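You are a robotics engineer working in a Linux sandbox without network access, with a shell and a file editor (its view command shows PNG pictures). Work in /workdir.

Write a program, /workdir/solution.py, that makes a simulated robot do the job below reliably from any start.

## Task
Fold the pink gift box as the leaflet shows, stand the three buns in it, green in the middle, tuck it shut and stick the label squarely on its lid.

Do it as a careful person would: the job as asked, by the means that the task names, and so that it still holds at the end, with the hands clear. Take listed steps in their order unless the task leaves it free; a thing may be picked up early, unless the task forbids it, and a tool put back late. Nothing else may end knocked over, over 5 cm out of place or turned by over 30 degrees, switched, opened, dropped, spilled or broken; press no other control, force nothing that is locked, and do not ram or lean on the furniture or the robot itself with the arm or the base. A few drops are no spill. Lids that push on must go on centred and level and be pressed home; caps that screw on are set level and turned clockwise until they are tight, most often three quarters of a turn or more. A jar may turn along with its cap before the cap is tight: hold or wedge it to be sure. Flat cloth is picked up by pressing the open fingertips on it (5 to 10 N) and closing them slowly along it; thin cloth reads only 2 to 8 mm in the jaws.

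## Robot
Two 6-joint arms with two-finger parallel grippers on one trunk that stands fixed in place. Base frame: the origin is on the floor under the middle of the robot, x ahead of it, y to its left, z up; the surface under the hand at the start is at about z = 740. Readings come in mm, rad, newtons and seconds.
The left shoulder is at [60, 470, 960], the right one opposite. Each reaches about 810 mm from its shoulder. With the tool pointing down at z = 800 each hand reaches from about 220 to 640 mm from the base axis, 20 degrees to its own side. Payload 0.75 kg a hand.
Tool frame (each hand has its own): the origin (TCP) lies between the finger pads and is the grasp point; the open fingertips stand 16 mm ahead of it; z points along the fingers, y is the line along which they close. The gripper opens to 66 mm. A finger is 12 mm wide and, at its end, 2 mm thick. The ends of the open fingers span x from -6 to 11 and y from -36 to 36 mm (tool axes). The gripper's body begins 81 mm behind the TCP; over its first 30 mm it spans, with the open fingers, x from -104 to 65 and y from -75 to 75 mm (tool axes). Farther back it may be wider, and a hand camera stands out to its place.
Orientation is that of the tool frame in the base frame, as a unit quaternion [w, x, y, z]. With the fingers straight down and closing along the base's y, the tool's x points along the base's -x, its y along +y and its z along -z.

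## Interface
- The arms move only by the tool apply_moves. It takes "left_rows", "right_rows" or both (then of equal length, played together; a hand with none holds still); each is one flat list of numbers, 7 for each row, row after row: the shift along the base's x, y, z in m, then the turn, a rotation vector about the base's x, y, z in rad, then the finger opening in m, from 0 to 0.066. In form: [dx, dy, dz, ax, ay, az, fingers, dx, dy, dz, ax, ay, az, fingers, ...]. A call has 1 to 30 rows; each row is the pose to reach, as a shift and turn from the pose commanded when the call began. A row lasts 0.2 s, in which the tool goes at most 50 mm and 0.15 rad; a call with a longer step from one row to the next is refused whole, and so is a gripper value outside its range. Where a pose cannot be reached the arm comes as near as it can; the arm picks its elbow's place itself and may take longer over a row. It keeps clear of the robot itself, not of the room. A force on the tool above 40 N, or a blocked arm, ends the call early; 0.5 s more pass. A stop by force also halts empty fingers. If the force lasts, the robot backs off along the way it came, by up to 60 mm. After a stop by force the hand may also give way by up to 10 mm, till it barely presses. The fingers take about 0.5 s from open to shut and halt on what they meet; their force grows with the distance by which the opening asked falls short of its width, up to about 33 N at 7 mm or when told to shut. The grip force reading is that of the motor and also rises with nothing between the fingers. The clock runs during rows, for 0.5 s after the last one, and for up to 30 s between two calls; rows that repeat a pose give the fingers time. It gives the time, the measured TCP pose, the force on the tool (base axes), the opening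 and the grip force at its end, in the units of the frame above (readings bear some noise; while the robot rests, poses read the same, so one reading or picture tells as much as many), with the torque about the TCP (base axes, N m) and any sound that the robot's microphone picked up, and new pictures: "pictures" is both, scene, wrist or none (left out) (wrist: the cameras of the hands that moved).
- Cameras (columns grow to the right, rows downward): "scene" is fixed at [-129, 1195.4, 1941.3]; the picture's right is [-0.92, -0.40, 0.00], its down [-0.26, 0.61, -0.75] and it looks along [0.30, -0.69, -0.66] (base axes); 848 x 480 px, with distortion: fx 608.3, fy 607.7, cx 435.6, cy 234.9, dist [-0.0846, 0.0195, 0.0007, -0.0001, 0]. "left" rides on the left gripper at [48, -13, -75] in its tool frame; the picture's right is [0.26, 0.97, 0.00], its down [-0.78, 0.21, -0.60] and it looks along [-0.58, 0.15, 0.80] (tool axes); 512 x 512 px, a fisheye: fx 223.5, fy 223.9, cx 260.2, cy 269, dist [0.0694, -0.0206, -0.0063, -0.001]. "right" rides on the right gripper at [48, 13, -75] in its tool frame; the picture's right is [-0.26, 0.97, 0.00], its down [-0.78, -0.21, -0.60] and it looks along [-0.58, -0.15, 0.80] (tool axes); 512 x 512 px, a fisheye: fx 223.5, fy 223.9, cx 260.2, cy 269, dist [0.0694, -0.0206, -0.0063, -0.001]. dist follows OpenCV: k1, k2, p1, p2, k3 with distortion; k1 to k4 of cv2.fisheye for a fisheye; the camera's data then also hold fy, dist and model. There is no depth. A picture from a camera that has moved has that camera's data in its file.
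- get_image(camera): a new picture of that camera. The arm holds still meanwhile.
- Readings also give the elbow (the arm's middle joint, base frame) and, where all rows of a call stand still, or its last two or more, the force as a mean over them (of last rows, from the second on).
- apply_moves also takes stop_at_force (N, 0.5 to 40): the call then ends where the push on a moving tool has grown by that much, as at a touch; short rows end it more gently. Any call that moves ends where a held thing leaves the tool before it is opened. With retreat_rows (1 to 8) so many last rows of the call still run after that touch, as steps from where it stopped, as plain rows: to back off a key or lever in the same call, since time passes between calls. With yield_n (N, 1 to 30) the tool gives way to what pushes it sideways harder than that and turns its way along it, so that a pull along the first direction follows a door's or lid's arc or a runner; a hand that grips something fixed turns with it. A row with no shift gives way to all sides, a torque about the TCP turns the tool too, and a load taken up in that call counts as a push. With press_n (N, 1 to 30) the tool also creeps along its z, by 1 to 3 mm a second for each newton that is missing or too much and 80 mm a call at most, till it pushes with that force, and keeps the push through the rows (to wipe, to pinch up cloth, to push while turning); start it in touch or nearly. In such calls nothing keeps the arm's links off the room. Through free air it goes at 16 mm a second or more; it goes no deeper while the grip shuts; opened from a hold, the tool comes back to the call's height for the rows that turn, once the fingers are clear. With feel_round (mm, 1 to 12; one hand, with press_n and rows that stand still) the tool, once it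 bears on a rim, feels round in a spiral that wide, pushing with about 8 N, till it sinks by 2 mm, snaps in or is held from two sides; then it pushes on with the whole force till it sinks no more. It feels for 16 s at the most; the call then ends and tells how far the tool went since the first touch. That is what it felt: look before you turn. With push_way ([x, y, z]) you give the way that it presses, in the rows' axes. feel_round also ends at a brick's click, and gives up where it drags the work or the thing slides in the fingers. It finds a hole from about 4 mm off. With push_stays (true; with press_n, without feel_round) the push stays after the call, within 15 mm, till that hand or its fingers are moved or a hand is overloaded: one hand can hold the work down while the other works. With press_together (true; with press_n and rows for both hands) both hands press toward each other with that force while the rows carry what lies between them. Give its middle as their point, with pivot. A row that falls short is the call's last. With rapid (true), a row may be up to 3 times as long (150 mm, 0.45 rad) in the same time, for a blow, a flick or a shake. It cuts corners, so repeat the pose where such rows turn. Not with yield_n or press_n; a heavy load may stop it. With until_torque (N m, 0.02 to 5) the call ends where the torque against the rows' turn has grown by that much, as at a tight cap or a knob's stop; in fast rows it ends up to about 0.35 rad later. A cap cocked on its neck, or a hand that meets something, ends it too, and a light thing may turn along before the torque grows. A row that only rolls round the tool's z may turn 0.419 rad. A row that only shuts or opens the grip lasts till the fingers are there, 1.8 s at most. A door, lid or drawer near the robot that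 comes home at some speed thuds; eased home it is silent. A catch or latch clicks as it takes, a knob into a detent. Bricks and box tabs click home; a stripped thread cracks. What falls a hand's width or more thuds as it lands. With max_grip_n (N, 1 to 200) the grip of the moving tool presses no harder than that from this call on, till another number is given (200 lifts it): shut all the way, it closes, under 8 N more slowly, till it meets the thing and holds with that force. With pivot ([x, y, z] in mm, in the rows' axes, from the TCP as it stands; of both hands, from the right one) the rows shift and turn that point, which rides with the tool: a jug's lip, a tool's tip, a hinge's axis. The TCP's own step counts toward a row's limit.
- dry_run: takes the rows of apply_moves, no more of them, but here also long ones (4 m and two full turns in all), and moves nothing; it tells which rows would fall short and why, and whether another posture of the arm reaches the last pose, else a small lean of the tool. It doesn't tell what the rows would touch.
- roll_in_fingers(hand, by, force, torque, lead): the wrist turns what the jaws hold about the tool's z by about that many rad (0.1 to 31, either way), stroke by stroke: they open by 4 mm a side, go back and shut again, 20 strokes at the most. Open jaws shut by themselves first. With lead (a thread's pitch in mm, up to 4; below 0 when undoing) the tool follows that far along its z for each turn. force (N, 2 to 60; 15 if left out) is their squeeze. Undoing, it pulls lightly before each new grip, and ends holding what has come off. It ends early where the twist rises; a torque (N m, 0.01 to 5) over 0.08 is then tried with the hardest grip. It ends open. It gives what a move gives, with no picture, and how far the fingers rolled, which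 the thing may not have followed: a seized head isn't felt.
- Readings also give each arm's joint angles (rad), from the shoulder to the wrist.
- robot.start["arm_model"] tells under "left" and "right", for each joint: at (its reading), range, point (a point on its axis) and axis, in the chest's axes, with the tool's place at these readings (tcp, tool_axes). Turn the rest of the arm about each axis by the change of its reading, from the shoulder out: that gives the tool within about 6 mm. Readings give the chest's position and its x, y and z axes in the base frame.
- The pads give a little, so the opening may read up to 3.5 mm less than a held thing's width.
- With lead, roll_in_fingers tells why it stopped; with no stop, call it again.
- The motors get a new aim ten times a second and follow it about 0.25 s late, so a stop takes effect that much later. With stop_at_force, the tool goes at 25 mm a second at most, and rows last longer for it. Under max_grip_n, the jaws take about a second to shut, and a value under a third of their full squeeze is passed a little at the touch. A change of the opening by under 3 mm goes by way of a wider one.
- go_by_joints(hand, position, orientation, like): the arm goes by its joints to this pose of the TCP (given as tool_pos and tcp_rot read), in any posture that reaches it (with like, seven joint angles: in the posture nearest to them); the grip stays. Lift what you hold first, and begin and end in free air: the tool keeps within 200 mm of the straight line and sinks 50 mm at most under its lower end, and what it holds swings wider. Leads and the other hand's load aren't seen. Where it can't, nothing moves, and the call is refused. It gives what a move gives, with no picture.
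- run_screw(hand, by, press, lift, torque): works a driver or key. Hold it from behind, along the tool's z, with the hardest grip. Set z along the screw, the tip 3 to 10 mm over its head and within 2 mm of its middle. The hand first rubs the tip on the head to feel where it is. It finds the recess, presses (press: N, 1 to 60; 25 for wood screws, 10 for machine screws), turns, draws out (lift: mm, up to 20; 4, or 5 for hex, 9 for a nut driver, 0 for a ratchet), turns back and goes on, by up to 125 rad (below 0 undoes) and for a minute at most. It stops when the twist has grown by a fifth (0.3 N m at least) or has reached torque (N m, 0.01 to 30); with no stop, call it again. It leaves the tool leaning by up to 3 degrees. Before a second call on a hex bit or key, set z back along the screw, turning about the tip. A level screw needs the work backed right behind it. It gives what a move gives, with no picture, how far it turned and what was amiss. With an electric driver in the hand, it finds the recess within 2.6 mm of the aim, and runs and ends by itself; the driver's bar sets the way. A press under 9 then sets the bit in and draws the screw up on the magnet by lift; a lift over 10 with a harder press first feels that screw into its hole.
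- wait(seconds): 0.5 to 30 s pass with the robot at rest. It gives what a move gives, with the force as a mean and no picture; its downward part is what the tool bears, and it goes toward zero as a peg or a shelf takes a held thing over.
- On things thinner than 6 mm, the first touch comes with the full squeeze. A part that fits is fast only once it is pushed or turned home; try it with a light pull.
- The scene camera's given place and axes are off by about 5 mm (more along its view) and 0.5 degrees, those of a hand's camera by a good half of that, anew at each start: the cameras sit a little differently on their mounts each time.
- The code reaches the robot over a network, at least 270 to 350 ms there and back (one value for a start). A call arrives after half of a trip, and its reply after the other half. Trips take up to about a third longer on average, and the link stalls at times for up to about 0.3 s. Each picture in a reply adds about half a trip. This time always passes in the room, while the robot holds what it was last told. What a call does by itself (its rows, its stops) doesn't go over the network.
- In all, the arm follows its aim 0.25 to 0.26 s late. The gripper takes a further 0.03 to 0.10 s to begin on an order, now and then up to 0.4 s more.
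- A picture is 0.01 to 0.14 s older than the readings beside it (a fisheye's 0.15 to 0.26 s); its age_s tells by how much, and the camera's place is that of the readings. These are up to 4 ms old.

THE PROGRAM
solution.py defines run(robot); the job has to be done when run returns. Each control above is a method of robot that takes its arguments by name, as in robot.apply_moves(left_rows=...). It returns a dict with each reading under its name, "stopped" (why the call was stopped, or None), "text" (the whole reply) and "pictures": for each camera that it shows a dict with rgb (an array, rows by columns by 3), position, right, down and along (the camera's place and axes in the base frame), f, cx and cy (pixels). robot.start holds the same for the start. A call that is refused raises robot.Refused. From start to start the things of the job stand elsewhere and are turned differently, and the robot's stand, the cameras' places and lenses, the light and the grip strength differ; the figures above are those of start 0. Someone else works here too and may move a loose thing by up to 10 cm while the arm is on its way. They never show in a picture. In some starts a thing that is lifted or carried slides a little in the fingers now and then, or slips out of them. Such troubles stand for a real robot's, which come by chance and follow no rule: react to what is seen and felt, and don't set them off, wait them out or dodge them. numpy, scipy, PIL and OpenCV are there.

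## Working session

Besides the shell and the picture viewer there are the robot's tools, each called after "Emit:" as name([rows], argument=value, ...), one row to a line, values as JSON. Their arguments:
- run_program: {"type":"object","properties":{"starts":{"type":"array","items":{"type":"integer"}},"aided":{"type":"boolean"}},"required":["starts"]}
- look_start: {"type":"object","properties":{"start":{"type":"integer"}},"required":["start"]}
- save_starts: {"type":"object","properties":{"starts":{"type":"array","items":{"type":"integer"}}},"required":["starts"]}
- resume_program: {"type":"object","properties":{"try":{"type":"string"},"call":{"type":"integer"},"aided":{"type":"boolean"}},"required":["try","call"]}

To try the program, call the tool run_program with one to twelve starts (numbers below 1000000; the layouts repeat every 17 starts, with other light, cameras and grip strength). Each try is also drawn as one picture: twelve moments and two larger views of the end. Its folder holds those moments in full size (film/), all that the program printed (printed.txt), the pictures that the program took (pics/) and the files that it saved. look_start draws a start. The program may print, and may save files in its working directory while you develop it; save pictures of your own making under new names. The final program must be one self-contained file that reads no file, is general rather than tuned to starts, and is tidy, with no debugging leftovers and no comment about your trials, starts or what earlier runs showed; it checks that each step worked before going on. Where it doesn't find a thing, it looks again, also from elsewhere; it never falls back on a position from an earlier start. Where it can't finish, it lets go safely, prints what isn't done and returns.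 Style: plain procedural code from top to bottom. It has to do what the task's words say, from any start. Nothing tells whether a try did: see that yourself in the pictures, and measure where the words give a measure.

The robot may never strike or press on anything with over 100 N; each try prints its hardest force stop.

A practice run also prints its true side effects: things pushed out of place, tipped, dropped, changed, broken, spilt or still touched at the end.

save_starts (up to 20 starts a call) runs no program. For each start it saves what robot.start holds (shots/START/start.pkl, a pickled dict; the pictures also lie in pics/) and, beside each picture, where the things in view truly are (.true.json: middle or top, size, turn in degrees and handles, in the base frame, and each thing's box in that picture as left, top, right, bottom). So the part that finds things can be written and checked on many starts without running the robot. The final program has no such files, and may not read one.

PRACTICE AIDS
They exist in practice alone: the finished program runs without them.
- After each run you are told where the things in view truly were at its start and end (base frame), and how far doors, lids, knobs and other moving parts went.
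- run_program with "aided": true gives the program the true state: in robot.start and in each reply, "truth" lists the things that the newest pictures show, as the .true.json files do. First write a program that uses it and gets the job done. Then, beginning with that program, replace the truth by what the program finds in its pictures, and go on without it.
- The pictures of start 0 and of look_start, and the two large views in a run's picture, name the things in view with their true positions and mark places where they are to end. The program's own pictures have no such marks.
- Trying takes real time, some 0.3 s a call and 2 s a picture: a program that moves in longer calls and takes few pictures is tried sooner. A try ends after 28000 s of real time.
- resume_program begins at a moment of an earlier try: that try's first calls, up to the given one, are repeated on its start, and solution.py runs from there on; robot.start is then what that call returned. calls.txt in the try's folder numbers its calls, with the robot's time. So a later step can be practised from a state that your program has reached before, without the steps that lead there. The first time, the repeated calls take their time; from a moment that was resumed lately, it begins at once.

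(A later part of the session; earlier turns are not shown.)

```bash
cd /workdir && cat src/20_see.py src/30_box.py src/35_fit.py
```

```text
# ---------------------------------------------------------------- cameras

def hand_camera(hand, q, cal=None):
    """True place and axes (right, down, along) of a hand's camera."""
    cal = W[hand]["cal"] if cal is None else cal
    p, R = tip_pose(hand, q, cal)
    place, axes = W[hand]["mount"]
    return p + R @ (place + cal[12:15]), R @ turn(cal[15:18] / 1000) @ axes


def given_camera(picture):
    axes = np.array([picture["right"], picture["down"], picture["along"]], float).T
    return vec(*picture["position"]), turn(turn_of(axes))


def note_cameras():
    start = W["robot"].start
    for hand in HANDS:
        p, R = tip(hand)
        place, axes = given_camera(start["pictures"][hand])
        W[hand]["mount"] = R.T @ (place - p), R.T @ axes
    W["scene"] = given_camera(start["pictures"]["scene"])


def view_of(camera, reply):
    """A picture with its camera's pose and the channels that the searches use."""
    view = dict(reply["pictures"][camera], camera=camera)
    view["joints"] = {hand: read_joints(reply, hand) for hand in HANDS}
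    view["gaps"] = {hand: reply[hand + "_finger_gap"] for hand in HANDS}
    view["at"], view["axes"] = W["scene"] if camera == "scene" else hand_camera(camera, view["joints"][camera])
    rgb = view["smooth"] = cv2.GaussianBlur(np.asarray(view["rgb"], np.float32), (0, 0), 0.6)
    view["pink"] = rgb @ np.float32([0.65, -1, 0.35]) / (rgb[..., 0] + rgb[..., 1] + 20)
    return view


def look(camera):
    reply = W["robot"].get_image(camera=camera)
    if "left_tool_pos" in reply:
        take_reply(reply)
    return view_of(camera, dict(W["reply"], pictures=reply["pictures"]))


def to_pixels(view, c):
    """Pixels of points given in the camera's axes."""
    d = view["dist"]
    if view["model"] == "fisheye":
        r = np.hypot(c[..., 0], c[..., 1]) + 1e-9
        t = np.arctan2(r, c[..., 2])
        t2 = np.minimum(t * t, 2.0)
        k = t * (1 + t2 * (d[0] + t2 * (d[1] + t2 * (d[2] + t2 * d[3])))) / r
        x, y = k * c[..., 0], k * c[..., 1]
    else:
        depth = np.maximum(c[..., 2], 1)
        a, b = c[..., 0] / depth, c[..., 1] / depth
        r2 = np.minimum(a * a + b * b, 1.5)
        k = 1 + r2 * (d[0] + r2 * (d[1] + r2 * d[4]))
        x = a * k + 2 * d[2] * a * b + d[3] * (r2 + 2 * a * a)
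        y = b * k + d[2] * (r2 + 2 * b * b) + 2 * d[3] * a * b
    return np.stack([view["f"] * x + view["cx"], view["fy"] * y + view["cy"]], -1)


def project(view, points):
    return to_pixels(view, (points - view["at"]) @ view["axes"])


def rays(view, pixels):
    """Directions in the base frame of the rays through pixels."""
    pixels = np.asarray(pixels, float).reshape(-1, 2)
    x, y = (pixels[:, 0] - view["cx"]) / view["f"], (pixels[:, 1] - view["cy"]) / view["fy"]
    d = vec(*view["dist"])
    if view["model"] == "fisheye":
        r, t = np.hypot(x, y) + 1e-9, np.linspace(0, 1.4, 500)
        t = np.interp(r, t * np.polyval(np.r_[d[::-1], 1], t * t), t)
        c = np.c_[np.sin(t) * x / r, np.sin(t) * y / r, np.cos(t)]
    else:
        c = unit(np.c_[cv2.undistortPoints(np.c_[x, y][:, None], np.eye(3), d)[:, 0], np.ones(len(x))])
    return c @ view["axes"].T


def on_level(view, pixels, z):
    way = rays(view, pixels)
    return view["at"] + way * ((z - view["at"][2]) / np.minimum(way[:, 2], -1e-3))[:, None]


def sample(image, pixels):
    """Values of an image at a two-dimensional array of pixels; zero outside it."""
    pixels = pixels.astype(np.float32)
    return cv2.remap(image, pixels[..., 0], pixels[..., 1], cv2.INTER_LINEAR)


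def level_grid(x0, x1, y0, y1, z, step):
    x, y = np.meshgrid(np.arange(x0, x1, step), np.arange(y0, y1, step), indexing="ij")
    return np.stack([x, y, np.full(x.shape, float(z))], -1)


def solve(residuals, x, scale=None, rounds=3, plain=0):
    """Gauss-Newton steps; all but the last `plain` residuals count less beyond `scale`."""
    for _ in range(rounds):
        r = residuals(x)
        J = np.array([(residuals(x + d) - r) / 0.01 for d in np.eye(len(x)) * 0.01]).T
        weight = np.ones(len(r)) if scale is None else 1 / (1 + (r / scale) ** 2)
        weight[len(r) - plain:] = 1
        information = J.T @ (J * weight[:, None]) + np.eye(len(x)) * 1e-9
        x = x - np.linalg.solve(information, J.T @ (r * weight))
    return x, residuals(x), information


# ---------------------------------------------------------------- the flat blank as a calibration target

# Box axes: x toward the lid, y to the left, origin on the table under the middle of the floor.
CARD = 2.9
HALF_OUTLINE = np.array([
    (-110, 10.5), (-110, 101), (-108, 101), (-106, 123), (-92, 147.7), (-58.5, 147.7), (-55, 144),
    (-53.3, 147), (-53.3, 162.2), (-49, 162.2), (-49, 168.5), (-46, 224.2), (-10, 224.2), (-9, 227), (0, 227),
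    (9, 227), (10, 224.2), (46, 224.2), (49, 168.5), (49, 162.2), (53.3, 162.2), (53.3, 147), (55, 144),
    (58.5, 147.7), (92, 147.7), (106, 123), (107, 111), (114, 104), (119.5, 112), (131, 125.5),
    (154.5, 141.3), (185, 141.3), (202.3, 93.2), (209, 93.2), (209, 87.8), (239, 87.8), (246, 86.5),
    (253, 82), (258, 75), (260, 66), (260, 0)], float)


def outline_samples():
    points, normals = [], []
    for a, b in zip(HALF_OUTLINE[:-1], HALF_OUTLINE[1:]):
        length, way = norm(b - a), unit(b - a)
        for t in np.arange(3, length - 2.9, 4) if length >= 10 else ():
            for s in (1, -1):
                points.append((a[0] + way[0] * t, s * (a[1] + way[1] * t), CARD))
                normals.append((-way[1], s * way[0], 0))
    return np.array(points), np.array(normals)


def box_frame(place):
    """Origin and axes for a place (x, y, heading in degrees)."""
    return vec(place[0], place[1], TABLE), rz(place[2])


def search_blank(view):
    """The place at which the blank's shape best covers the pink in a view."""
    step = 5
    pink = sample(view["pink"], project(view, level_grid(-100, 850, -550, 550, TABLE, step)))
    evidence = ((pink > 0.05).astype(np.float32) - (pink < -0.05))
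    outline = np.r_[HALF_OUTLINE, HALF_OUTLINE[::-1] * (1, -1)]
    best = (-np.inf, None)
    for heading in range(-72, 73, 3):
        shape = np.zeros((121, 121), np.float32)
        corners = (outline @ rz(heading)[:2, :2].T)[:, ::-1] / step + 60
        cv2.fillPoly(shape, [np.round(corners * 16).astype(np.int32)], 1.0, shift=4)
        shape = 2 * shape - cv2.dilate(shape, np.ones((9, 9)))
        _, score, _, (column, row) = cv2.minMaxLoc(cv2.matchTemplate(evidence, shape, cv2.TM_CCORR))
        if score > best[0]:
            best = (score, vec(-100 + (row + 60) * step, -550 + (column + 60) * step, heading))
    return best[1]


def peak(profiles, allowed):
    """Per row: the place (in samples, refined) and the height of the highest allowed value."""
    rows = np.arange(len(profiles))
    k = np.clip((profiles * allowed).argmax(1), 1, profiles.shape[1] - 2)
    before, top, after = profiles[rows, k - 1], profiles[rows, k], profiles[rows, k + 1]
    fine = np.clip(0.5 * (before - after) / np.minimum(before - 2 * top + after, -1e-6), -1, 1)
    return k + fine, top * allowed[rows, k]


def camera_over_blank(view, place):
    """The camera's pose in the blank's axes, from the blank's outline; None if that does not fit."""
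    points, normals = outline_samples()
    origin, B = box_frame(place)
    at, axes = B.T @ (view["at"] - origin), B.T @ view["axes"]
    red = view["smooth"][..., 0] - 0.5 * view["smooth"][..., 1]
    for reach in (24, 16, 10, 6, 4, 3):
        pixels = to_pixels(view, (points - at) @ axes)
        along = to_pixels(view, (points + np.cross(normals, UP) - at) @ axes) - pixels
        across = unit(np.c_[along[:, 1], -along[:, 0]])
        across *= np.sign(((to_pixels(view, (points + normals - at) @ axes) - pixels) * across).sum(1))[:, None]
        lines = pixels[:, None] + across[:, None] * np.arange(-reach - 3, reach + 3.1, 0.5)[:, None]
        pink, level = sample(view["pink"], lines), sample(red, lines)
        k, height = peak(level[:, 4:-8] - level[:, 8:-4], (pink[:, :-12] > 0.035) & (pink[:, 12:] < -0.04))
        good = height > 8
        if good.sum() < 90:
            return None
        found = (pixels + across * (k / 2 - reach)[:, None])[good]
        x, misses, information = solve(
            lambda x: ((to_pixels(view, (points[good] - at - x[:3]) @ (turn(x[3:] / 200) @ axes)) - found)
                       * across[good]).sum(1), np.zeros(6), max(0.5, reach / 6))
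        at, axes = at + x[:3], turn(x[3:] / 200) @ axes
    if np.median(np.abs(misses)) > 0.45:
        return None
    return at, axes, np.linalg.inv(information)


def fit_arms(sights, place):
    """Find both arms' errors and the blank's place from the cameras' poses over the blank."""
    spread = vec(20, 15, 15, 60, 40, 40, 5, 5, 5, 10, 10, 10, 3, 3, 3, 5, 5, 5)
    weights = [np.linalg.inv(np.linalg.cholesky(fit[2] + np.eye(6) * 0.3 ** 2)) for _, fit in sights]

    def residuals(x):
        origin, B = box_frame(x[36:])
        out = []
        for (view, (at, axes, _)), weight in zip(sights, weights):
            hand = view["camera"]
            p, R = hand_camera(hand, view["joints"][hand], x[:18] if hand == "left" else x[18:36])
            M = B.T @ R @ axes.T
            out.append(weight @ np.r_[B.T @ (p - origin) - at, 100 * (M - M.T)[[2, 0, 1], [1, 2, 0]]])
        return np.concatenate(out + [x[:36] / np.tile(spread, 2)])

    x, misses, _ = solve(residuals, np.r_[W["left"]["cal"], W["right"]["cal"], place], rounds=2)
    x, misses, _ = solve(residuals, x, scale=3, rounds=2, plain=36)
    W["left"]["cal"], W["right"]["cal"] = x[:18], x[18:36]
    return x[36:], norm(misses[:-36].reshape(-1, 6))


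def park(*hands, gap=66):
    travel({hand: [pose(vec(300, 370 * SIDE[hand], 960), DOWN, gap)] for hand in hands})


def calibrate():
    """Look at the blank from several postures; this tells the arms' errors and the blank's place."""
    place = search_blank(view_of("scene", W["robot"].start))
    postures = [((370, 170, 950), 70, 10, 0), ((430, 170, 900), 130, 30, -20), ((270, 160, 900), 20, 35, 10),
                ((330, 130, 860), 60, 35, 80), ((420, 150, 880), 95, 25, 160), ((330, 150, 870), 60, 20, -90),
                ((400, 130, 860), 60, 0, -20)]
    sights = []
    for (x, y, z), heading, lean, roll in postures:
        reply = travel({hand: [pose(vec(x, SIDE[hand] * y, z), aim(-SIDE[hand] * heading, lean, SIDE[hand] * roll), 66)]
                        for hand in HANDS}, hold=2, pictures="wrist")
        for hand in HANDS:
            view = view_of(hand, reply)
            fit = camera_over_blank(view, place) or camera_over_blank(view, search_blank(view))
            if fit:
                sights.append((view, fit))
        place, misses = fit_arms(sights, place)
    print("calibration", len(sights), place, np.round(misses, 1), W["left"]["cal"].round(1), W["right"]["cal"].round(1))  # DEV
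    W["place"] = place


# ---------------------------------------------------------------- the box as hinged panels

def cos(deg):
    return np.cos(np.radians(deg))


def sin(deg):
    return np.sin(np.radians(deg))


def oblong(x0, x1, y0, y1):
    return [(x0, y0), (x1, y0), (x1, y1), (x0, y1)]


def list_panels():
    """Name: parent, a point of the hinge, the way out from it and the outline, all in the flat blank."""
    flap = [(208.5, 87.8), (239, 87.8), (246, 86.5), (253, 82), (258, 75), (260, 66)]
    panels = {
        "floor": (None, (0, 0), (1, 0), oblong(-51.5, 51.5, -103.5, 103.5)),
        "front wall": ("floor", (-51.5, 0), (-1, 0), oblong(-110, -51.5, -101, 101)),
        "back wall": ("floor", (51.5, 0), (1, 0), oblong(51.5, 110, -101, 101)),
        "lid": ("back wall", (110, 0), (1, 0), oblong(110, 208.5, -93.2, 93.2)),
        "tuck flap": ("lid", (208.5, 0), (1, 0), [(x, -y) for x, y in flap] + flap[::-1])}
    ear = [(55, 100), (107.5, 100), (106, 123), (92, 147.7), (58.5, 147.7), (55, 144)]
    wing = [(112, 92), (202.5, 92), (185, 141.3), (154.5, 141.3), (131, 125.5), (119.5, 112), (114, 104)]
    for side, s in SIDE.items():
        for name, parent, hinge, outline in (
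                ("front ear", "front wall", 100, [(-x, y) for x, y in ear[::-1]]),
                ("back ear", "back wall", 100, ear),
                ("lid wing", "lid", 92, wing),
                ("outer wall", "floor", 103.5, oblong(-53.3, 53.3, 103.5, 161.5)),
                ("wall top", side + " outer wall", 161.5, oblong(-49, 49, 161.5, 168)),
                ("inner wall", side + " wall top", 168, [(-49, 168), (49, 168), (46, 224.2), (-46, 224.2)])):
            panels[side + " " + name] = (parent, (0, s * hinge), (0, s), [(x, s * y) for x, y in outline[::s]])
    return {name: (parent, vec(*hinge, CARD / 2), vec(*out, 0), np.array(outline, float))
            for name, (parent, hinge, out, outline) in panels.items()}


PANELS = list_panels()


def panel_frame(name, folds):
    """Shift and turn that take a panel's points from the flat blank into the box's axes."""
    parent, hinge, out, _ = PANELS[name]
    if parent is None:
        return np.zeros(3), np.eye(3)
    shift, R = panel_frame(parent, folds)
    fold = turn(np.cross(out, UP) * np.radians(folds.get(name, 0)))
    return shift + R @ (hinge - fold @ hinge), R @ fold


# ---------------------------------------------------------------- poses in the box's axes
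# Both hands use the same figures: y and all azimuths count toward the hand's own side.

def grip_axes(wrist, lean, camera):
    """Tool axes with the wrist leaning toward one azimuth and the camera facing out at another."""
    return rz(wrist) @ ry(lean) @ rz(camera - 180 - wrist) @ DOWN


def at(hand, point, R=None, gap=None, push=(0, 0, 0), finger=0):
    """A waypoint in the box's axes. With finger = +1 or -1 the point is that fingertip's inner edge."""
    origin, B = box_frame(W["place"])
    mirror = np.diag([1.0, SIDE[hand], 1.0])
    B = B @ mirror
    point = vec(*point) - (finger * gap / 2 * R[:, 1] if finger else 0)
    return pose(origin + B @ point, None if R is None else B @ R @ mirror, gap, B @ vec(*push))


def in_box(hand, p):
    origin, B = box_frame(W["place"])
    return (p - origin) @ B * vec(1, SIDE[hand], 1)


# ---------------------------------------------------------------- keeping clear

def panel_samples(outline, step):
    low, high = outline.min(0) + 0.5, outline.max(0) - 0.5
    grid = [np.linspace(a, b, int((b - a) / step) + 2) for a, b in zip(low, high)]
    return np.array([(x, y, CARD / 2) for x in grid[0] for y in grid[1]
                     if cv2.pointPolygonTest(outline.astype(np.float32), (x, y), True) > -3])


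def hand_balls(hand, q):
    """The gripper as balls (x, y, z, radius): fingers, rail, cameras, body and what it carries."""
    half = W[hand]["gap"] / 2
    balls = [(0, s * (half + r / 2), -back, r) for s in (1, -1) for back, r in ((6, 7), (22, 12), (45, 19), (78, 26))]
    balls += [(x, y, -105, 17) for x in (-16, 16) for y in (-64, -40, 40, 64)]
    balls += [(45, y, -100, 20) for y in (-12, 12)] + [(x, 0, -132, 33) for x in (-50, -85)]
    balls += [(0, 0, -back, 42) for back in (130, 175, 220)]
    balls += [(0, 0, -8, 28)] * int(W["reply"][hand + "_finger_gap"] > W[hand]["gap"] + 8)
    balls, (p, R) = np.array(balls, float), tip_pose(hand, q)
    return np.c_[p + balls[:, :3] @ R.T, balls[:, 3]]


def obstacles(hand):
    """The other hand, the box and the loose things as balls."""
    balls = [hand_balls(OTHER[hand], W[OTHER[hand]]["goal"])] + list(W["things"].values())
    balls += [[np.r_[p + 14 * UP, 28]] for _, p in W["buns"]]
    if "place" in W:
        origin, B = box_frame(W["place"])
        for name, (_, _, _, outline) in PANELS.items():
            shift, P = panel_frame(name, W["folds"])
            points = origin + (shift + panel_samples(outline, 14) @ P.T) @ B.T
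            balls.append(np.c_[points, np.full(len(points), 3)])
    return np.vstack(balls)


def clearance(hand, q, things):
    """The room between a hand and those things, the robot's own plate and the leaflet's stand."""
    balls = hand_balls(hand, q)
    x, y, z, r = balls.T
    plate = np.maximum(x - 185, z - 835)
    stand = np.maximum(0.9 * (650 - x) + 0.4 * (z - TABLE), np.abs(y - 60) - 230)
    return ((np.minimum(np.minimum(plate, stand), (cdist(balls[:, :3], things[:, :3]) - things[:, 3]).min(1))) - r).min()


# ---------------------------------------------------------------- seeing the box at any stage of folding
# A state is the box's place (x, y, heading) followed by the angles of all hinges.

NAMES = list(PANELS)
PARENT = [0] + [NAMES.index(PANELS[name][0]) for name in NAMES[1:]]
HINGE_POINT = np.array([PANELS[name][1] for name in NAMES])
HINGE_AXIS = np.array([UP] + [np.cross(PANELS[name][2], UP) for name in NAMES[1:]])


def map_panels():
    """Which panels each hinge carries, and which square millimetres of the blank each panel covers."""
    carries, covers = np.eye(len(NAMES), dtype=bool), np.zeros((len(NAMES), 540, 540), np.uint8)
    for k, name in enumerate(NAMES):
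        carries[:, k] |= carries[:, PARENT[k]]
        cv2.fillPoly(covers[k], [np.round((PANELS[name][3][:, ::-1] + 270) * 16).astype(np.int32)], 1, shift=4)
    return carries, covers > 0


def list_edges():
    """Points round each panel, the way out from them, their panels, and which of them lie on a cut."""
    points, outs, owners = [], [], []
    for k, name in enumerate(NAMES):
        outline = PANELS[name][3]
        sense = np.sign(cv2.contourArea(outline.astype(np.float32), True))
        for a, b in zip(outline, np.roll(outline, -1, 0)):
            count, way = max(int(norm(b - a) / 5), 1), unit(b - a)
            for t in (np.arange(count) + 0.5) / count:
                points.append((*(a + (b - a) * t), 0))
                outs.append((sense * way[1], -sense * way[0], 0))
                owners.append(k)
    points, outs, owners = np.array(points), np.array(outs), np.array(owners)
    x, y = np.round(points + outs + 270).astype(int).T[:2]
    joined = np.eye(len(NAMES), dtype=bool)[PARENT] & ~np.eye(len(NAMES), dtype=bool)
    return points, outs, owners, ~(COVERS[:, x, y] & (joined | joined.T)[:, owners]).any(0)


CARRIES, COVERS = map_panels()
EDGE_POINT, EDGE_OUT, EDGE_PANEL, EDGE_CUT = list_edges()
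EDGE_ALONG = np.cross(EDGE_OUT, UP)
EDGE_ENDS = np.flatnonzero(np.diff(EDGE_PANEL)) + 1


def panel_poses(state):
    """Shifts and turns that take each panel from the flat blank into the base frame."""
    shifts, turns = ([part] for part in box_frame(state[:3]))
    for k in range(1, len(NAMES)):
        turns.append(turns[PARENT[k]] @ turn(HINGE_AXIS[k] * np.radians(state[k + 2])))
        shifts.append(shifts[PARENT[k]] + (turns[PARENT[k]] - turns[k]) @ HINGE_POINT[k])
    return np.array(shifts), np.array(turns)


def face_points(view, shifts, turns):
    """The edge points on the side of the card that the camera sees; the camera in each panel's axes."""
    eyes = np.einsum("kij,ki->kj", turns, view["at"] - shifts)
    face = CARD * (eyes[:, 2:] > CARD / 2) * UP
    return shifts[EDGE_PANEL] + np.einsum("nij,nj->ni", turns[EDGE_PANEL], EDGE_POINT + face[EDGE_PANEL]), eyes - face


def seen_edges(view, state):
    """The edge points that should show in a view."""
    shifts, turns = panel_poses(state)
    points, eyes = face_points(view, shifts, turns)
    along, out = (np.einsum("nij,nj->ni", turns[EDGE_PANEL], way) for way in (EDGE_ALONG, EDGE_OUT))
    far, ray = norm(points - view["at"]), unit(points - view["at"])
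    aside = unit(np.cross(ray, along))
    aside *= np.sign((aside * out).sum(1))[:, None]
    beside = unit(ray + aside * (1 / far + 0.004)[:, None]) @ turns
    depth = -eyes[:, 2:] / (beside[..., 2] + 1e-9)
    cell = np.clip(eyes[:, None, :2] + depth[..., None] * beside[..., :2] + 270.5, 0, 539).astype(int)
    panels = np.arange(len(NAMES))[:, None]
    hit = COVERS[panels, cell[..., 0], cell[..., 1]] & (depth > 0) & (panels != EDGE_PANEL)
    behind = np.where(hit, depth, np.inf).min(0) - far
    pixels = project(view, points)
    k = np.flatnonzero((behind > np.where(EDGE_CUT, 4, 9)) & (sample(view["clear"], pixels[None])[0] > 0.9))
    facing = np.abs((ray * turns[EDGE_PANEL, :, 2]).sum(1))[k]
    run = project(view, points[k] + along[k]) - pixels[k]
    across = unit(np.c_[run[:, 1], -run[:, 0]])
    gain = ((project(view, points[k] + aside[k]) - pixels[k]) * across).sum(1)
    levers = np.cross(np.einsum("kij,kj->ki", turns, HINGE_AXIS)[:, None],
                      points[k] - (shifts + np.einsum("kij,kj->ki", turns, HINGE_POINT))[:, None])
    slopes = np.c_[aside[k, :2], np.radians((levers * aside[k]).sum(2) * CARRIES[:, EDGE_PANEL[k]]).T]
    return dict(pixels=pixels[k], across=across * np.sign(gain)[:, None], slopes=slopes * np.abs(gain)[:, None],
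                length=np.minimum(5 * norm(run), 9) * np.clip(facing / 0.15, 0.4, 1), outline=np.isinf(behind[k]),
                band=-CARD * np.abs(gain) * (EDGE_CUT * (out * ray).sum(1))[k])


def add_card_channels(view):
    """Evidence of pink card per pixel, where the robot does not hide it, and colours to find edges in."""
    red, green, blue = cv2.split(view["smooth"])
    level = np.percentile(np.maximum(red, green), 85)
    pink, bright = np.clip((view["pink"] - 0.035) / 0.015, -1, 1), np.maximum(red, green) / level
    card = pink * np.clip(np.where(pink > 0, np.maximum(12 * (red - green) / level - 0.7, 5 * bright - 3), 5 * bright - 2.5), 0, 1)
    card[view["pink"] < -0.07] = -1
    card[blue > 1.15 * red + 10] = 0
    hidden = cv2.morphologyEx(((np.abs(card) < 0.3) & (green < 0.42 * level)).astype(np.uint8), cv2.MORPH_OPEN, np.ones((7, 7)))
    view.update(card=card.astype(np.float32), clear=1 - cv2.dilate(hidden, np.ones((3, 3))).astype(np.float32),
                coarse=cv2.resize(card, None, fx=0.5, fy=0.5, interpolation=cv2.INTER_AREA),
                tones=cv2.merge([(red - green) * 1.5 / level, (red + green) * 0.4 / level]).astype(np.float32))
    return view


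def find_edges(view, edges, reach):
    """How far out from where they should be the card's edges show (pixels), and how clearly."""
    steps = np.arange(-reach - 3, reach + 9.1, 0.5)
    lines = edges["pixels"][:, None] + edges["across"][:, None] * steps[:, None]
    if not len(lines):
        return np.zeros(0), np.zeros(0)
    card, tones, pink, clear = (sample(view[key], lines) for key in ("card", "tones", "pink", "clear"))

    def beyond(profiles, pixels):
        return profiles[:, int(2 * pixels) + 6:][:, :4 * reach + 1]

    allowed = (beyond(card, -2.5) > 0.3) & (beyond(clear, 3) > 0.5)
    allowed &= np.where(edges["outline"][:, None], np.maximum(beyond(card, 3), beyond(card, 9)) < 0.3, beyond(pink, 3) > -0.07)
    allowed &= (edges["band"] < 3.5)[:, None] | (beyond(pink, 2) > -0.07)
    change = norm(beyond(tones, -1) - beyond(tones, 1))
    k, height = peak(change / (1 + 0.7 * (beyond(steps[None], 0) / reach) ** 2), allowed)
    return k / 2 - reach, height


def cover_score(view, state):
    """How many more pixels of card than of other things the box covers in a state."""
    pixels = np.round(project(view, face_points(view, *panel_poses(state))[0]) * 8 - 4).astype(np.int32)
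    mask = np.zeros(view["coarse"].shape, np.uint8)
    for loop in np.split(pixels, EDGE_ENDS):
        cv2.fillPoly(mask, [loop], 1, shift=4)
    return 4 * cv2.mean(view["coarse"], mask)[0] * cv2.countNonZero(mask)


def state_score(views, state, reach=3):
    score = 0
    for view in views:
        edges = seen_edges(view, state)
        height = find_edges(view, edges, reach)[1]
        score += np.clip(height / 0.05 - 1, -0.7, 1) @ edges["length"] + 0.15 * cover_score(view, state)
    return score


def refine_state(views, state, spread, reaches):
    """Draw a state onto the edges in the views. Also: its uncertainty, and the share of edges that fit."""
    prior = state
    for reach in reaches:
        edges = [seen_edges(view, state) for view in views]
        off, height = np.hstack([find_edges(view, seen, reach) for view, seen in zip(views, edges)])
        slopes, length = (np.concatenate([seen[key] for seen in edges]) for key in ("slopes", "length"))
        step = np.zeros(len(state))
        for scale in (reach, reach / 2, reach / 3, reach / 4):
            weight = (height > 0.05) * length / 60 / (1 + ((off - slopes @ step) / scale) ** 2) ** 2 * 3 / reach
            information = slopes.T @ (slopes * weight[:, None]) + np.diag(spread ** -2.0)
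            step = np.linalg.solve(information, slopes.T @ (weight * off) + (prior - state) / spread ** 2)
        state = state + step
    fits = (height > 0.05) & (np.abs(off - slopes @ step) < 2)
    return state, np.sqrt(np.diag(np.linalg.inv(information))), length[fits].sum() / (length.sum() + 60)


def scan_hinge(views, state, name):
    angles = np.arange(0, 93 if name.endswith(("lid", "outer wall")) else 113, 4)
    tries = np.tile(state, (len(angles), 1))
    tries[:, NAMES.index(name) + 2] = angles
    return max([state, *tries], key=lambda x: state_score(views, x, 4))


def climb_place(views, state, step):
    """Shift and turn the box for as long as it then covers the card in the views better."""
    moves = np.vstack([np.zeros(len(state)), np.eye(len(state))[:3], -np.eye(len(state))[:3]])
    moves[:, 2] /= 2
    while step > 1.5:
        best = np.argmax([sum(cover_score(view, x) for view in views) for x in state + step * moves])
        state, step = state + step * moves[best], step if best else step / 2
    return state


def search_place(views, state):
    """The place, up to 140 mm and 45 degrees from a state's, at which the box best covers the card in view."""
    shifts = range(-140, 141, 35)
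    tries = [state + np.r_[x, y, heading, 0 * state[3:]] for x in shifts for y in shifts for heading in (-45, -22, 0, 22, 45)]
    tries.sort(key=lambda x: -sum(cover_score(view, x) for view in views))
    return [climb_place(views, x, 16) for x in tries[:4]]


def fit_box(views, state, starts):
    """The state that explains the views best. Hinges in doubt may stand anywhere."""
    spread = vec(25, 25, 12, *[15 if name in W["doubts"] else 0.3 if name in W["fixed"] else 1 + min(abs(angle) / 10, 2)
                               for name, angle in zip(NAMES[1:], state[3:])])
    fits = []
    for start in starts:
        fits.append(refine_state(views, np.where(spread > 5, start, state), spread, (9, 6, 4, 3, 3)))
    for _ in range(min(len(W["doubts"]), 2)):
        for start in (starts[0], max(fits, key=lambda fit: state_score(views, fit[0]))[0]):
            for name in sorted(W["doubts"], key=NAMES.index):
                start = scan_hinge(views, start, name)
            fits.append(refine_state(views, np.where(spread > 5, start, state), spread, (7, 5, 4, 3, 3)))
    return max(fits, key=lambda fit: state_score(views, fit[0]))


def box_state():
    return np.r_[W["place"], [W["folds"][name] for name in NAMES[1:]]]


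def is_free(hand, point, room=12):
    things = obstacles(hand)
    return any(clearance(hand, q, things) > room for q in postures(hand, point["p"], point["R"]))


def lookouts(hand):
    """Poses from which a hand's camera overlooks the box."""
    spots = [at(hand, *spot, 66) for spot in (((-45, 135, 125), ry(-14) @ grip_axes(90, 12, 170)),
                                              ((-5, 215, 115), grip_axes(90, 28, 90)),
                                              ((-45, 25, 135), ry(-20) @ grip_axes(90, 4, 180)))]
    spots.append(pose(vec(290, 250 * SIDE[hand], 960), aim(-80 * SIDE[hand], 25), 66))
    return [spot for spot in spots if is_free(hand, spot)][:3]


def locate(hand, moves=0):
    """Find the box's place and folds with a hand's camera; from more sides, if the result is vague or surprising."""
    state, views = box_state(), []
    doubted = np.r_[[False] * 3, [name in W["doubts"] for name in NAMES[1:]]]
    for spot in [None] * (moves == 0) + lookouts(hand):
        if spot:
            travel({hand: [spot]})
        views.append(add_card_channels(look(hand)))
        drawn = refine_state(views, state, np.r_[25, 25, 12, 1 + 8 * doubted[3:]], (20, 14, 9, 6))[0]
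        fit, sigma, share = fit_box(views, state, [state, climb_place(views, state, 8), drawn])
        if share < 0.6 and spot:
            views = views[-1:]
            fit, sigma, share = fit_box(views, state, search_place(views, state) + [state])
        vague = (sigma[:3] > (1.8, 1.8, 0.8)).any() or (sigma[doubted] > 5).any()
        surprising = (np.abs(fit - state)[doubted] > 8).any() or norm((fit - state)[:3]) > 25
        tfit(hand, fit, sigma, share, len(views))  # DEV
        if share > 0.6 and not vague and len(views) >= max(moves, 2 * surprising):
            break
    if share < 0.55 or (sigma[:3] > 4).any():
        raise Trouble("the box cannot be made out")
    W.update(place=fit[:3], folds=dict(zip(NAMES[1:], fit[3:])), doubts=set())


def arrive(paths):
    """Travel to where the work begins, and make sure that the box has stayed where it was."""
    travel(paths)
    state, views = box_state(), [add_card_channels(look(next(iter(paths))))]
    fit, sigma, share = refine_state(views, state, np.r_[25, 25, 12, np.full(len(NAMES) - 1, 2)], (12, 8, 5, 3, 3))
    in_view = seen_edges(views[0], state)["length"].sum() > 250
    tfit("arrive", fit, sigma, share, in_view)  # DEV
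    if in_view and (share < 0.4 or (np.abs(fit - state) > 4 + 2 * sigma)[:3].any()):
        raise Trouble("the box has moved")


def is_off(place, far, turned):
    return norm((W["place"] - place)[:2]) > far or abs(W["place"][2] - place[2]) > turned


def demand(name, low, high=200):
    if not low <= W["folds"][name] <= high:
        raise Trouble("the %s stands at %d degrees" % (name, W["folds"][name]))
```

```bash
cd /workdir && cat src/37_spots.py src/40_fold.py
```

```text
# ---------------------------------------------------------------- seeing buns and the label

RIM = 16.5
LABEL_Z = 815.4


def plane_grid(origin, axes, half_u, half_v, step):
    u, v = np.meshgrid(*[np.arange(-half, half + step / 2, step) for half in (half_u, half_v)], indexing="ij")
    return origin + u[..., None] * axes[:, 0] + v[..., None] * axes[:, 1]


def find_spots(view, colour, radius, grid):
    """Round patches of a colour on a plane, the best first: their scores and their middles."""
    red, green, blue = cv2.split(view["smooth"])
    if colour == "purple":
        mask = (blue > 1.2 * green + 3) & (blue > 1.06 * red) & (view["pink"] > 0.07)
    else:
        mask = (blue < 0.5 * green - 5) & (red > 0.7 * green) & (red < 1.1 * green)
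    mask = sample(mask.astype(np.float32), project(view, grid))
    step = norm(grid[1, 0] - grid[0, 0])
    reach = int(1.5 * radius / step) * step
    far = norm(plane_grid(np.zeros(3), np.eye(3), reach, reach, step)) / radius
    inside, round_it = far < 0.95, (far > 1.25) & (far < 1.5)
    scores = cv2.filter2D(mask, -1, np.float32(inside / inside.sum() - round_it / round_it.sum()), borderType=cv2.BORDER_CONSTANT)
    spots = []
    while scores.max() > 0.45:
        p = grid[np.unravel_index(scores.argmax(), scores.shape)]
        for _ in range(3):
            weight = mask * (norm(grid - p) < 1.3 * radius)
            p = np.tensordot(weight, grid) / weight.sum()
        spots.append((scores.max(), p))
        scores[norm(grid - p) < 2 * radius] = 0
    return spots


def whiteness(view):
    return np.log(view["smooth"].min(2) + 20) - 8 * np.abs(view["pink"])


def find_buns(view, grid):
    """Colour, foot and plainness of each bun whose case has its rim in the grid's plane."""
    ring = np.array([(cos(a), sin(a), 0) for a in range(0, 360, 6)])
    white, buns = whiteness(view), []
    for colour in ("purple", "green"):
        for _, middle in find_spots(view, colour, 19, grid + 4 * UP):
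            tries = plane_grid(middle - 4 * UP, np.eye(3), 8, 8, 1).reshape(-1, 1, 3)
            on, off = (sample(white, project(view, tries + radius * ring)) for radius in (27, 30))
            rim = np.clip(on - off, -0.3, 0.9).mean(1)
            buns.append((colour, tries[rim.argmax(), 0] - RIM * UP, rim.max()))
    return buns


def find_label(view, origin, axes, half):
    """The label's middle and its turn (degrees) in a plane, from its purple disc and its outline; or None."""
    spots = find_spots(view, "purple", 10, plane_grid(origin, axes, half, half, 1))
    sides = [(u, 25 * s, 0, s) for u in range(-32, 33, 4) for s in (1, -1)]
    sides += [(35 * s, v, s, 0) for v in range(-22, 23, 4) for s in (1, -1)]
    points, outs = np.array(sides)[:, :2], np.array(sides)[:, 2:]
    white = whiteness(view)

    def contrast(middle, turned, width):
        flat = (axes @ rz(turned))[:, :2].T
        inner, outer = sample(white, project(view, middle + np.array([points - width * outs, points + width * outs]) @ flat))
        return np.mean(np.clip(inner - outer, -0.2, 0.9))

    for _, disc in spots[:3]:
        turned = max(range(-180, 180, 2), key=lambda a: contrast(disc - axes @ rz(a)[:, 0] * 21, a, 2.5))
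        middle = disc - axes @ rz(turned)[:, 0] * 21
        for step in (1.5, 1, 0.6, 0.4, 0.25):
            tries = [(middle + axes @ vec(u, v, 0) * step, turned + 1.5 * a * step)
                     for u in (0, -1, 1) for v in (0, -1, 1) for a in (0, -1, 1)]
            middle, turned = max(tries, key=lambda x: contrast(*x, 0.4 + step))
        if contrast(middle, turned, 2) > 0.35:
            return middle, turned
    return None


# ---------------------------------------------------------------- holding, prying, sliding

def rest(seconds):
    take_reply(W["robot"].wait(seconds=seconds))


def on_card(hand, x, y, R, gap, above=0, force=0):
    """A waypoint at which the lowest corner of the fingertips stands on the flat card, or above it."""
    corner = 5 * abs(R[2, 0]) + (gap / 2 + 2) * abs(R[2, 1])
    return at(hand, (x, y, 2.4 + corner + above), R, gap, (0, 0, -force))


def hold_down(hand, x, y, R, force=17, gap=66, above=80):
    """Press the card onto the table with the fingertips."""
    path = [on_card(hand, x, y, R, gap, *step) for step in ((above, 0), (8, 0), (0.5, 0), (0, force))]
    arrive({hand: path})
    move(hand, *path[1:])


def let_go(hand, rise=70):
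    p = goal(hand)[0]
    move(hand, pose(p), pose(p + 4 * UP), pose(p + rise * UP))


def pry(hand, name, hinge, out, length, camera, angle):
    """Lever a flat panel up: one fingertip stands on its crease, the other grips its edge."""
    way, hinge = vec(cos(out), sin(out), 0), vec(*hinge, 0)
    outer = 1 if grip_axes(0, 0, camera)[:, 1] @ way > 0 else -1

    def at_edge(lean, off, z, down=0, inward=0):
        return at(hand, hinge + way * (length + off) + UP * z, grip_axes(out, lean, camera), length,
                  -UP * down - way * inward, outer)

    def on_crease(lean, inward=0):
        return dict(at(hand, hinge + UP * 2.4, grip_axes(out, lean, camera), length,
                       -UP * 12 - way * inward, -outer), gap=length - 20)

    for _ in range(3):
        if W["folds"][name] > 9:
            return
        arrive({hand: [at_edge(5, 6, 40), on_crease(0), on_crease(-angle)]})
        W["doubts"].add(name)
        move(hand, at_edge(5, 6, 8))
        move(hand, at_edge(5, 6, 3), at_edge(5, 5, 0), at_edge(5, 0, 0, 1, 3.5), at_edge(5, 0, 0, 3, 3.5),
             at_edge(2.2, 0, 0, 12, 3.5), speed=40)
        W[hand]["gap"] = length - 20
        move(hand, *[on_crease(lean, 3.5) for lean in (2.2, 2.2, 2.2, 1.2, 0.2)],
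             *[on_crease(-lean) for lean in np.linspace(3, angle, int(angle / 5))], max_grip_n=9)
        where(hand, "pried")  # DEV
        W[hand]["gap"] = length + 4
        wide = min(length + 12, 66)
        move(hand, at(hand, hinge + UP * 4, grip_axes(out, -angle, camera), wide, finger=-outer),
             at(hand, hinge + UP * 45, grip_axes(out, 5 - angle, camera), wide, finger=-outer), max_grip_n=200)
        W["folds"][name] = 0.43 * angle
        locate(hand)
    demand(name, 9)


def on_panel(hand, name, folds, point, R=None, gap=None, push=(0, 0, 0), finger=0):
    """A waypoint that rides on a panel of the left half, mirrored for the right hand."""
    shift, P = panel_frame(name, folds)
    return with_folds(hand, folds, at(hand, shift + P @ vec(*point), None if R is None else P @ R, gap, P @ vec(*push), finger))


def slide(place):
    """Drag the blank toward a place with both hands on its flat side panels."""
    def both(*steps):
        return {hand: [at(hand, (20, 125, z), grip_axes(0, 0, 150), 66, -force * UP) for z, force in steps]
                for hand in HANDS}

    arrive(both((60, 0)))
    move_both(both((10, 0), (3, 0), (2.5, 6)))
    paths = both((2.5, 6))
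    for W["place"] in np.linspace(W["place"], place, 5)[1:]:
        for hand, (point,) in both((2.5, 6)).items():
            paths[hand].append(dict(point, push=point["push"] + 2.4 * unit(point["p"] - paths[hand][-1]["p"])))
    for path in paths.values():
        path += [dict(path[-1], push=path[-1]["push"] * part) for part in (1, 1, 0.8, 0.6, 0.4, 0.2, 0, 0)]
    move_both(paths, speed=50)
    move_both(both((5, 0), (70, 0)))


def place_blank(place, far, turned):
    for _ in range(5):
        if not is_off(place, far, turned):
            return
        slide(place + 0.15 * (place - W["place"]))
        locate("left")
    if is_off(place, 2 * far, 2 * turned):
        raise Trouble("the blank does not slide into place")


# ---------------------------------------------------------------- the front and back walls
# A crease springs back by about 40 %, so each is bent far beyond square and held there for a while.

def on_wall(wall, angle, point, R, gap, most):
    """A pinch on a long wall. Beyond the angle `most` the hand turns no further, to stay off the table."""
    shift, P = panel_frame(wall, {wall: angle})
    axes = panel_frame(wall, {wall: min(angle, most)})[1] @ R
    return with_folds("left", {wall: angle}, at("left", shift + P @ point, axes, gap, -UP * np.interp(angle, (110, 140), (0, 3.5))))


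def front_pinch(angle, gap=0, back=0):
    R = rz(-24) @ grip_axes(180, 90, 90)
    return on_wall("front wall", angle, vec(-91, 42, CARD / 2) - back * R[:, 2], R, gap, 134)


def back_pinch(angle, gap=0, back=0):
    R = rz(-37) @ grip_axes(90, 90, 180)
    return on_wall("back wall", angle, vec(100 + 0.7 * back, 91 + 0.75 * back, CARD / 2), R, gap, 126)


def ear_pinch(wall, ear, gap=0, back=0, finger=0):
    point = vec(74, 124, CARD / 2 - 2 * finger) + back * vec(0.9, 0.6, 0)
    return on_panel("left", "left back ear", {"back wall": wall, "left back ear": ear}, point,
                    rz(-38) @ grip_axes(90, 90, 180), gap, finger=finger)


def demand_card(hand, name):
    if not 1.0 < W["reply"][hand + "_finger_gap"] < 5.5:
        raise Trouble("the %s is not between the fingers" % name)


def swing(pinch, start, end):
    move("left", *[pinch(a) for a in np.linspace(start, end, int(abs(end - start) / 4) + 2)[1:]])


def crease_wall(pinch, wall, start, peak):
    demand_card("left", wall)
    swing(pinch, start, peak)
    where("left", "over")  # DEV
    rest(8)
    swing(pinch, peak, 92)
    W["folds"][wall] = 82


def scoop_front_wall():
    """Raise the pried front wall with a finger behind it, and pinch it."""
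    angle = W["folds"]["front wall"]
    R = ry(-5) @ grip_axes(90, 24, 90)
    overlap = min(58.5 * sin(angle) - 4, 18) / -R[2, 2]

    def behind(angle, up=0, out=0, force=0, gap=62):
        shift, P = panel_frame("front wall", {"front wall": angle})
        point = shift + P @ vec(-110, 50, 0) + overlap * R[:, 2] + vec(-out, 0, up)
        return with_folds("left", {"front wall": angle}, at("left", point, R, gap, (force, 0, 0), finger=-1))

    travel({"left": [behind(angle, 45, 7), front_pinch(90, 20)]})
    W["doubts"].add("front wall")
    move("left", behind(angle, 0, 7), behind(angle), behind(angle, force=1.2), behind(angle, force=2.4),
         *[behind(a, (a - angle) / 35, 0, 2.4, min(overlap * cos(a) / sin(a) + 20, 62))
           for a in np.linspace(angle, 88, 12)], speed=60)
    where("left", "raised")  # DEV
    move("left", behind(88, 2, force=2.4, gap=0), speed=15, hold=2)
    move("left", *[front_pinch(93, gap, 21 - overlap) for gap in (0, 12, 12)],
         front_pinch(93, 12), front_pinch(93, 12), front_pinch(90), hold=2)
    where("left", "pinched")  # DEV
    W["folds"]["front wall"] = 88


def fold_front_wall():
    if W["folds"]["front wall"] > 77:
        return
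    place_blank(vec(374, 35, 0), 9, 3.5)
    travel({"left": [at("left", (-60, 150, 90), grip_axes(90, 0, 120), 66)]})
    hold_down("right", 17, 56, grip_axes(100, 33, 270), gap=46)
    pry("left", "front wall", (-51, 80), 180, 59, 90, 42)
    scoop_front_wall()
    let_go("right", 15)
    move("right", at("right", (30, 150, 90)))
    W["place"] = vec(360, 40, 3)
    move("left", front_pinch(88), speed=50)
    crease_wall(front_pinch, "front wall", 88, 141)
    move("left", front_pinch(92, 24), front_pinch(92, 24, 50))
    locate("left", 1)
    demand("front wall", 77)


def raise_back_wall():
    """The back wall has no free edge, so it is drawn up by its ear."""
    pry("left", "left back ear", (70, 99), 90, 48.7, 180, 33)
    under = [at("left", point, grip_axes(60, 33, 170), 30, finger=1) for point in
             ((78, 158, 40), (78, 155, 10), (78, 153, 4.5), (78, 142, 4.5), (78, 139, 13), (77, 132, 22))]
    up = [ear_pinch(a, np.interp(a, (0, 45, 90), (62, 38, -4))) for a in np.linspace(0, 98, 14)]
    travel({"left": under[:1] + up})
    W["doubts"] |= {"back wall", "left back ear"}
    move("left", *under[1:], ear_pinch(0, 62, 30, finger=1), speed=45)
    move("left", ear_pinch(0, 62, 6, finger=1), ear_pinch(0, 62), hold=2)
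    demand_card("left", "left back ear")
    move("left", *up)
    where("left", "up")  # DEV
    move("left", ear_pinch(80, -4), ear_pinch(62, 0), ear_pinch(62, 0, 50), ear_pinch(54, 0, 50, 20), back_pinch(52, 50, 88))
    W["folds"].update({"back wall": 42, "left back ear": 8})
    locate("left")
    demand("back wall", 28)


def grip_back_wall(angle):
    arrive({"left": [back_pinch(angle, 50, 88)] + [back_pinch(a) for a in np.linspace(angle, 135, 8)]})
    W["doubts"].add("back wall")
    move("left", back_pinch(angle, 50), back_pinch(angle), hold=3)
    where("left", "deep")  # DEV
    demand_card("left", "back wall")


def leave_back_wall():
    move("left", back_pinch(88), back_pinch(88, 40), back_pinch(88, 40, 88))


def fold_back_wall():
    if W["folds"]["back wall"] > 73:
        return
    if W["folds"]["back wall"] < 28:
        place_blank(vec(362, 42, 3), 14, 5)
    hold_down("right", 0, 156, grip_axes(90, 28, 90))
    if W["folds"]["back wall"] < 28:
        raise_back_wall()
    angle = max(W["folds"]["back wall"], 52)
    grip_back_wall(angle)
    let_go("right")
    park("right")
    crease_wall(back_pinch, "back wall", angle, 133)
    W["place"] = side_place("right")
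    move("left", back_pinch(90), speed=50)
    leave_back_wall()
    locate("left", 1)
    demand("back wall", 73)


# ---------------------------------------------------------------- the side walls

def side_place(hand):
    """Where the box lies while a side is folded: within both hands' reach, and clear of the feeder."""
    return vec(368, W["side y"] if hand == "right" else -45, 0)


def fold_ear(hand, wall, peak=142):
    way, name = (1 if wall == "back" else -1), "left %s ear" % wall
    leans = ((58, 80, 104), (50, 54, 62), (90, 100, 115)) if way > 0 else ((109, 98, 88), (46, 50, 54), (90, 95, 113))
    ear, stands = "%s %s ear" % (hand, wall), min(W["folds"][wall + " wall"], 88)

    def behind(angle, off=0, up=0, out=0):
        shift, P = panel_frame(name, {wall + " wall": np.interp(angle, (40, 100), (stands, stands + 3)), name: angle})
        R = grip_axes(*[np.interp(angle, (0, 80, 145), lean) for lean in leans])
        point = shift + P @ vec(way * np.interp(angle, (55, 100), (62, 80)), 139, -4 - off) + vec(0, out, up)
        return with_folds(hand, {name: angle}, at(hand, point, R, 0, P[:, 2] * (off == 0) * max(angle, 0) / 108))

    start = W["folds"][ear]
    path = [behind(start, 10, 50, 40), behind(start, 10)] + [behind(a) for a in np.linspace(start, peak, 12)]
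    travel({hand: path})
    W["doubts"] |= {ear, wall + " wall"} - W["fixed"]
    move(hand, *path[1:], speed=70)
    where(hand, "ear")  # DEV
    rest(6)
    move(hand, *[behind(a, 1) for a in np.linspace(peak, 70, 6)], dict(behind(70, 3, 70, 30), gap=10), pose(gap=66))
    W["folds"][ear] = 82


def side_pose(hand, outer, inner, lean, gap, finger, off=0, up=0):
    """A fingertip on the inner wall's outside. A gap below zero sets the other fingertip's y instead."""
    top = inner * np.interp(inner, (22, 100), (0.1, 0.5))
    folds = {"left outer wall": outer, "left wall top": top, "left inner wall": inner - top}
    shift, P = panel_frame("left inner wall", folds)
    point = shift + P @ vec(-9, 204, -off) + UP * up
    R = ry(np.interp(lean, (18, 38), (-26, 0))) @ grip_axes(90, lean, 180)
    if gap < 0:
        gap = min((-gap - point[1]) / cos(lean), 66)
    return with_folds(hand, folds, at(hand, point, R, gap, finger=finger))


def scoop_path(hand):
    under = [at(hand, (-9, y, z), grip_axes(90, 38, 180), 44, finger=1)
             for y, z in ((240, 50), (238, 10), (234, 4.5), (210, 4.5))]
    return under + [side_pose(hand, *step, 1) for step in (
        (10, 22, 42, 44), (25, 28, 46, 44), (45, 36, 40, 44), (62, 45, 30, 44), (76, 56, 20, 40), (84, 70, 12, 34),
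        (85, 90, 10, 30))]


def lift_side(hand):
    """Scoop the side up with a finger under the pried inner wall."""
    path = scoop_path(hand)
    travel({hand: path})
    W["doubts"] |= {hand + " outer wall", hand + " inner wall"}
    move(hand, *path[1:], speed=60, hold=10)
    where(hand, "lifted")  # DEV
    move(hand, *[side_pose(hand, *step, 44, 1) for step in ((78, 70, 14), (62, 52, 22), (42, 36, 32))],
         side_pose(hand, 42, 36, 32, 44, 1, 8, 45), speed=80)
    W["folds"].update({hand + " outer wall": 50, hand + " wall top": 17, hand + " inner wall": 23})


def on_side(hand, z, gap=0, force=0, y=100.3):
    return at(hand, (-3, y, z), ry(-24) @ grip_axes(90, 0, 180), gap, -force * UP)


def roll_side(hand):
    """Push the outer wall up, roll the inner wall over the ears and squeeze the two together."""
    outer = W["folds"][hand + " outer wall"]
    bent = W["folds"][hand + " wall top"] + W["folds"][hand + " inner wall"]

    def push(outer, inner, lean, y, off=1, up=0, force=0):
        return dict(side_pose(hand, outer, max(inner, bent), lean, -y, -1, off, up), push=-force * UP)

    def squeeze(gap, force):
        return at(hand, (-3, 107.5 - gap / 2, 17), ry(-24) @ grip_axes(90, -4, 180), gap, -force * UP)

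    path = [push(outer, bent, 34, 300, 12, 40), push(outer, bent, 34, 300, 10), push(outer, bent, 34, 300, 2),
            push((outer + 80) / 2, (bent + 66) / 2, 30, 300, 2), push(80, 66, 24, 135), push(86, 80, 20, 120),
            push(86, 95, 15, 112), push(87, 110, 10, 108, force=1), push(87, 125, 4, 107.5, force=2),
            push(87, 140, 0, 107.5, 0.5, force=2.5), squeeze(28, 4), squeeze(26, 4)]
    travel({hand: path})
    W["doubts"] |= {hand + " outer wall", hand + " inner wall"}
    move(hand, *path[1:], speed=50)
    where(hand, "deep")  # DEV
    move(hand, squeeze(24, 0), squeeze(22, -2), squeeze(14, -2), squeeze(12, 0), on_side(hand, 17, 3), speed=12, hold=2)
    where(hand, "pinched")  # DEV
    squeezed = W["reply"][hand + "_finger_gap"] < 12.5
    if squeezed:
        # As the jaws ease off they slip down the walls and draw the tab into its slot.
        move(hand, on_side(hand, 17, 3, 14), on_side(hand, 17, 10, 14), on_side(hand, 17, 10), speed=3)
        where(hand, "slipped")  # DEV
    move(hand, on_side(hand, 17, 28), on_side(hand, 90, 28))
    W["folds"].update(zip([hand + " outer wall", hand + " wall top", hand + " inner wall"],
                          (90, 76, 103) if squeezed else (52, 45, 45)))


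def press_tab(hand):
    path = [on_side(hand, z, 0, force, 98) for z, force in ((90, 0), (68, 0), (64, 0), (62, 9))]
    travel({hand: path})
    move(hand, *path[1:], hold=4, speed=40)
    where(hand, "tab")  # DEV
    move(hand, on_side(hand, 64, y=98), on_side(hand, 90, 30))


def carry_box(hand, place):
    """Drag the box to a place by a finished side wall."""
    arrive({hand: [on_side(hand, 90, 36), on_side(hand, 32)]})
    move(hand, on_side(hand, 32, 36), on_side(hand, 32), hold=2)
    path = [on_side(hand, 33) for W["place"] in np.linspace(W["place"], place, 5)]
    move(hand, *path, speed=70, hold=1)
    move(hand, on_side(hand, 33, 30), on_side(hand, 90, 40))


def place_tray(hand, place, far=12, turned=4):
    for _ in range(3):
        if not is_off(place, far, turned):
            return
        carry_box(hand, place)
        locate(hand)
    raise Trouble("the box does not follow the hand")


def fold_side(hand):
    holder, outer = OTHER[hand], hand + " outer wall"
    if outer in W["fixed"]:
        return
    if hand == "left":
        place_tray("right", side_place(hand))
        hold_down(holder, 14, 50, grip_axes(160, 27, 268), 14, 0, 100)
    else:
        hold_down(holder, 0, 50, ry(-12) @ grip_axes(90, 22, 0), 14, 0, 100)
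    locate(hand, 1)
    if W["folds"][outer] < 20:
        pry(hand, hand + " inner wall", (-14, 167), 90, 57, 0, 42)
    for wall in ("back", "front"):
        if W["folds"]["%s %s ear" % (hand, wall)] < 66:
            fold_ear(hand, wall)
            locate(hand)
            demand("%s %s ear" % (hand, wall), 66)
    mark(hand + "_ears")  # DEV
    if W["folds"][outer] < 30:
        lift_side(hand)
        locate(hand)
        demand(outer, 30)
    if hand == "right":
        square_walls()
    mark(hand + "_lifted")  # DEV
    lock_side(hand)
    if hand == "right":
        leave_back_wall()
    else:
        let_go(holder, 110)
    park(holder)


def square_walls():
    """The first side only locks if both long walls stand square: nudge the front one, hold the back one."""
    if W["folds"]["front wall"] < 83:
        path = [at("right", (x, 70, z), ry(-6) @ grip_axes(90, 15, 90), 0, (force, 0, 0)) for x, z, force in
                ((-80, 130, 0), (-80, 48, 0), (-60, 48, 0), (-58, 48, 1), (-80, 48, 0), (-80, 130, 0))]
        travel({"right": path})
        move("right", *path[1:], speed=60)
        where("right", "nudged")  # DEV
        W["folds"]["front wall"] = 84
    let_go("left", 110)
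    grip_back_wall(W["folds"]["back wall"])
    move("left", back_pinch(84), back_pinch(91), dict(back_pinch(91), push=-6 * UP))
    W["folds"]["back wall"] = 90
    locate("right", 1)


def lock_side(hand):
    for _ in range(3):
        clicks = W["clicks"]
        if W["folds"][hand + " outer wall"] < 80:
            roll_side(hand)
            locate(hand)
        if W["folds"][hand + " outer wall"] >= 80:
            press_tab(hand)
            if W["clicks"] > clicks:
                break
            W["doubts"] |= {hand + " outer wall", hand + " inner wall"}
            locate(hand)
    else:
        raise Trouble("the %s tab has not clicked home" % hand)
    locked = [hand + " " + part for part in ("front ear", "back ear", "outer wall", "wall top", "inner wall")]
    W["folds"].update(dict.fromkeys(locked, 89.7))
    W["fixed"] |= set(locked)
```

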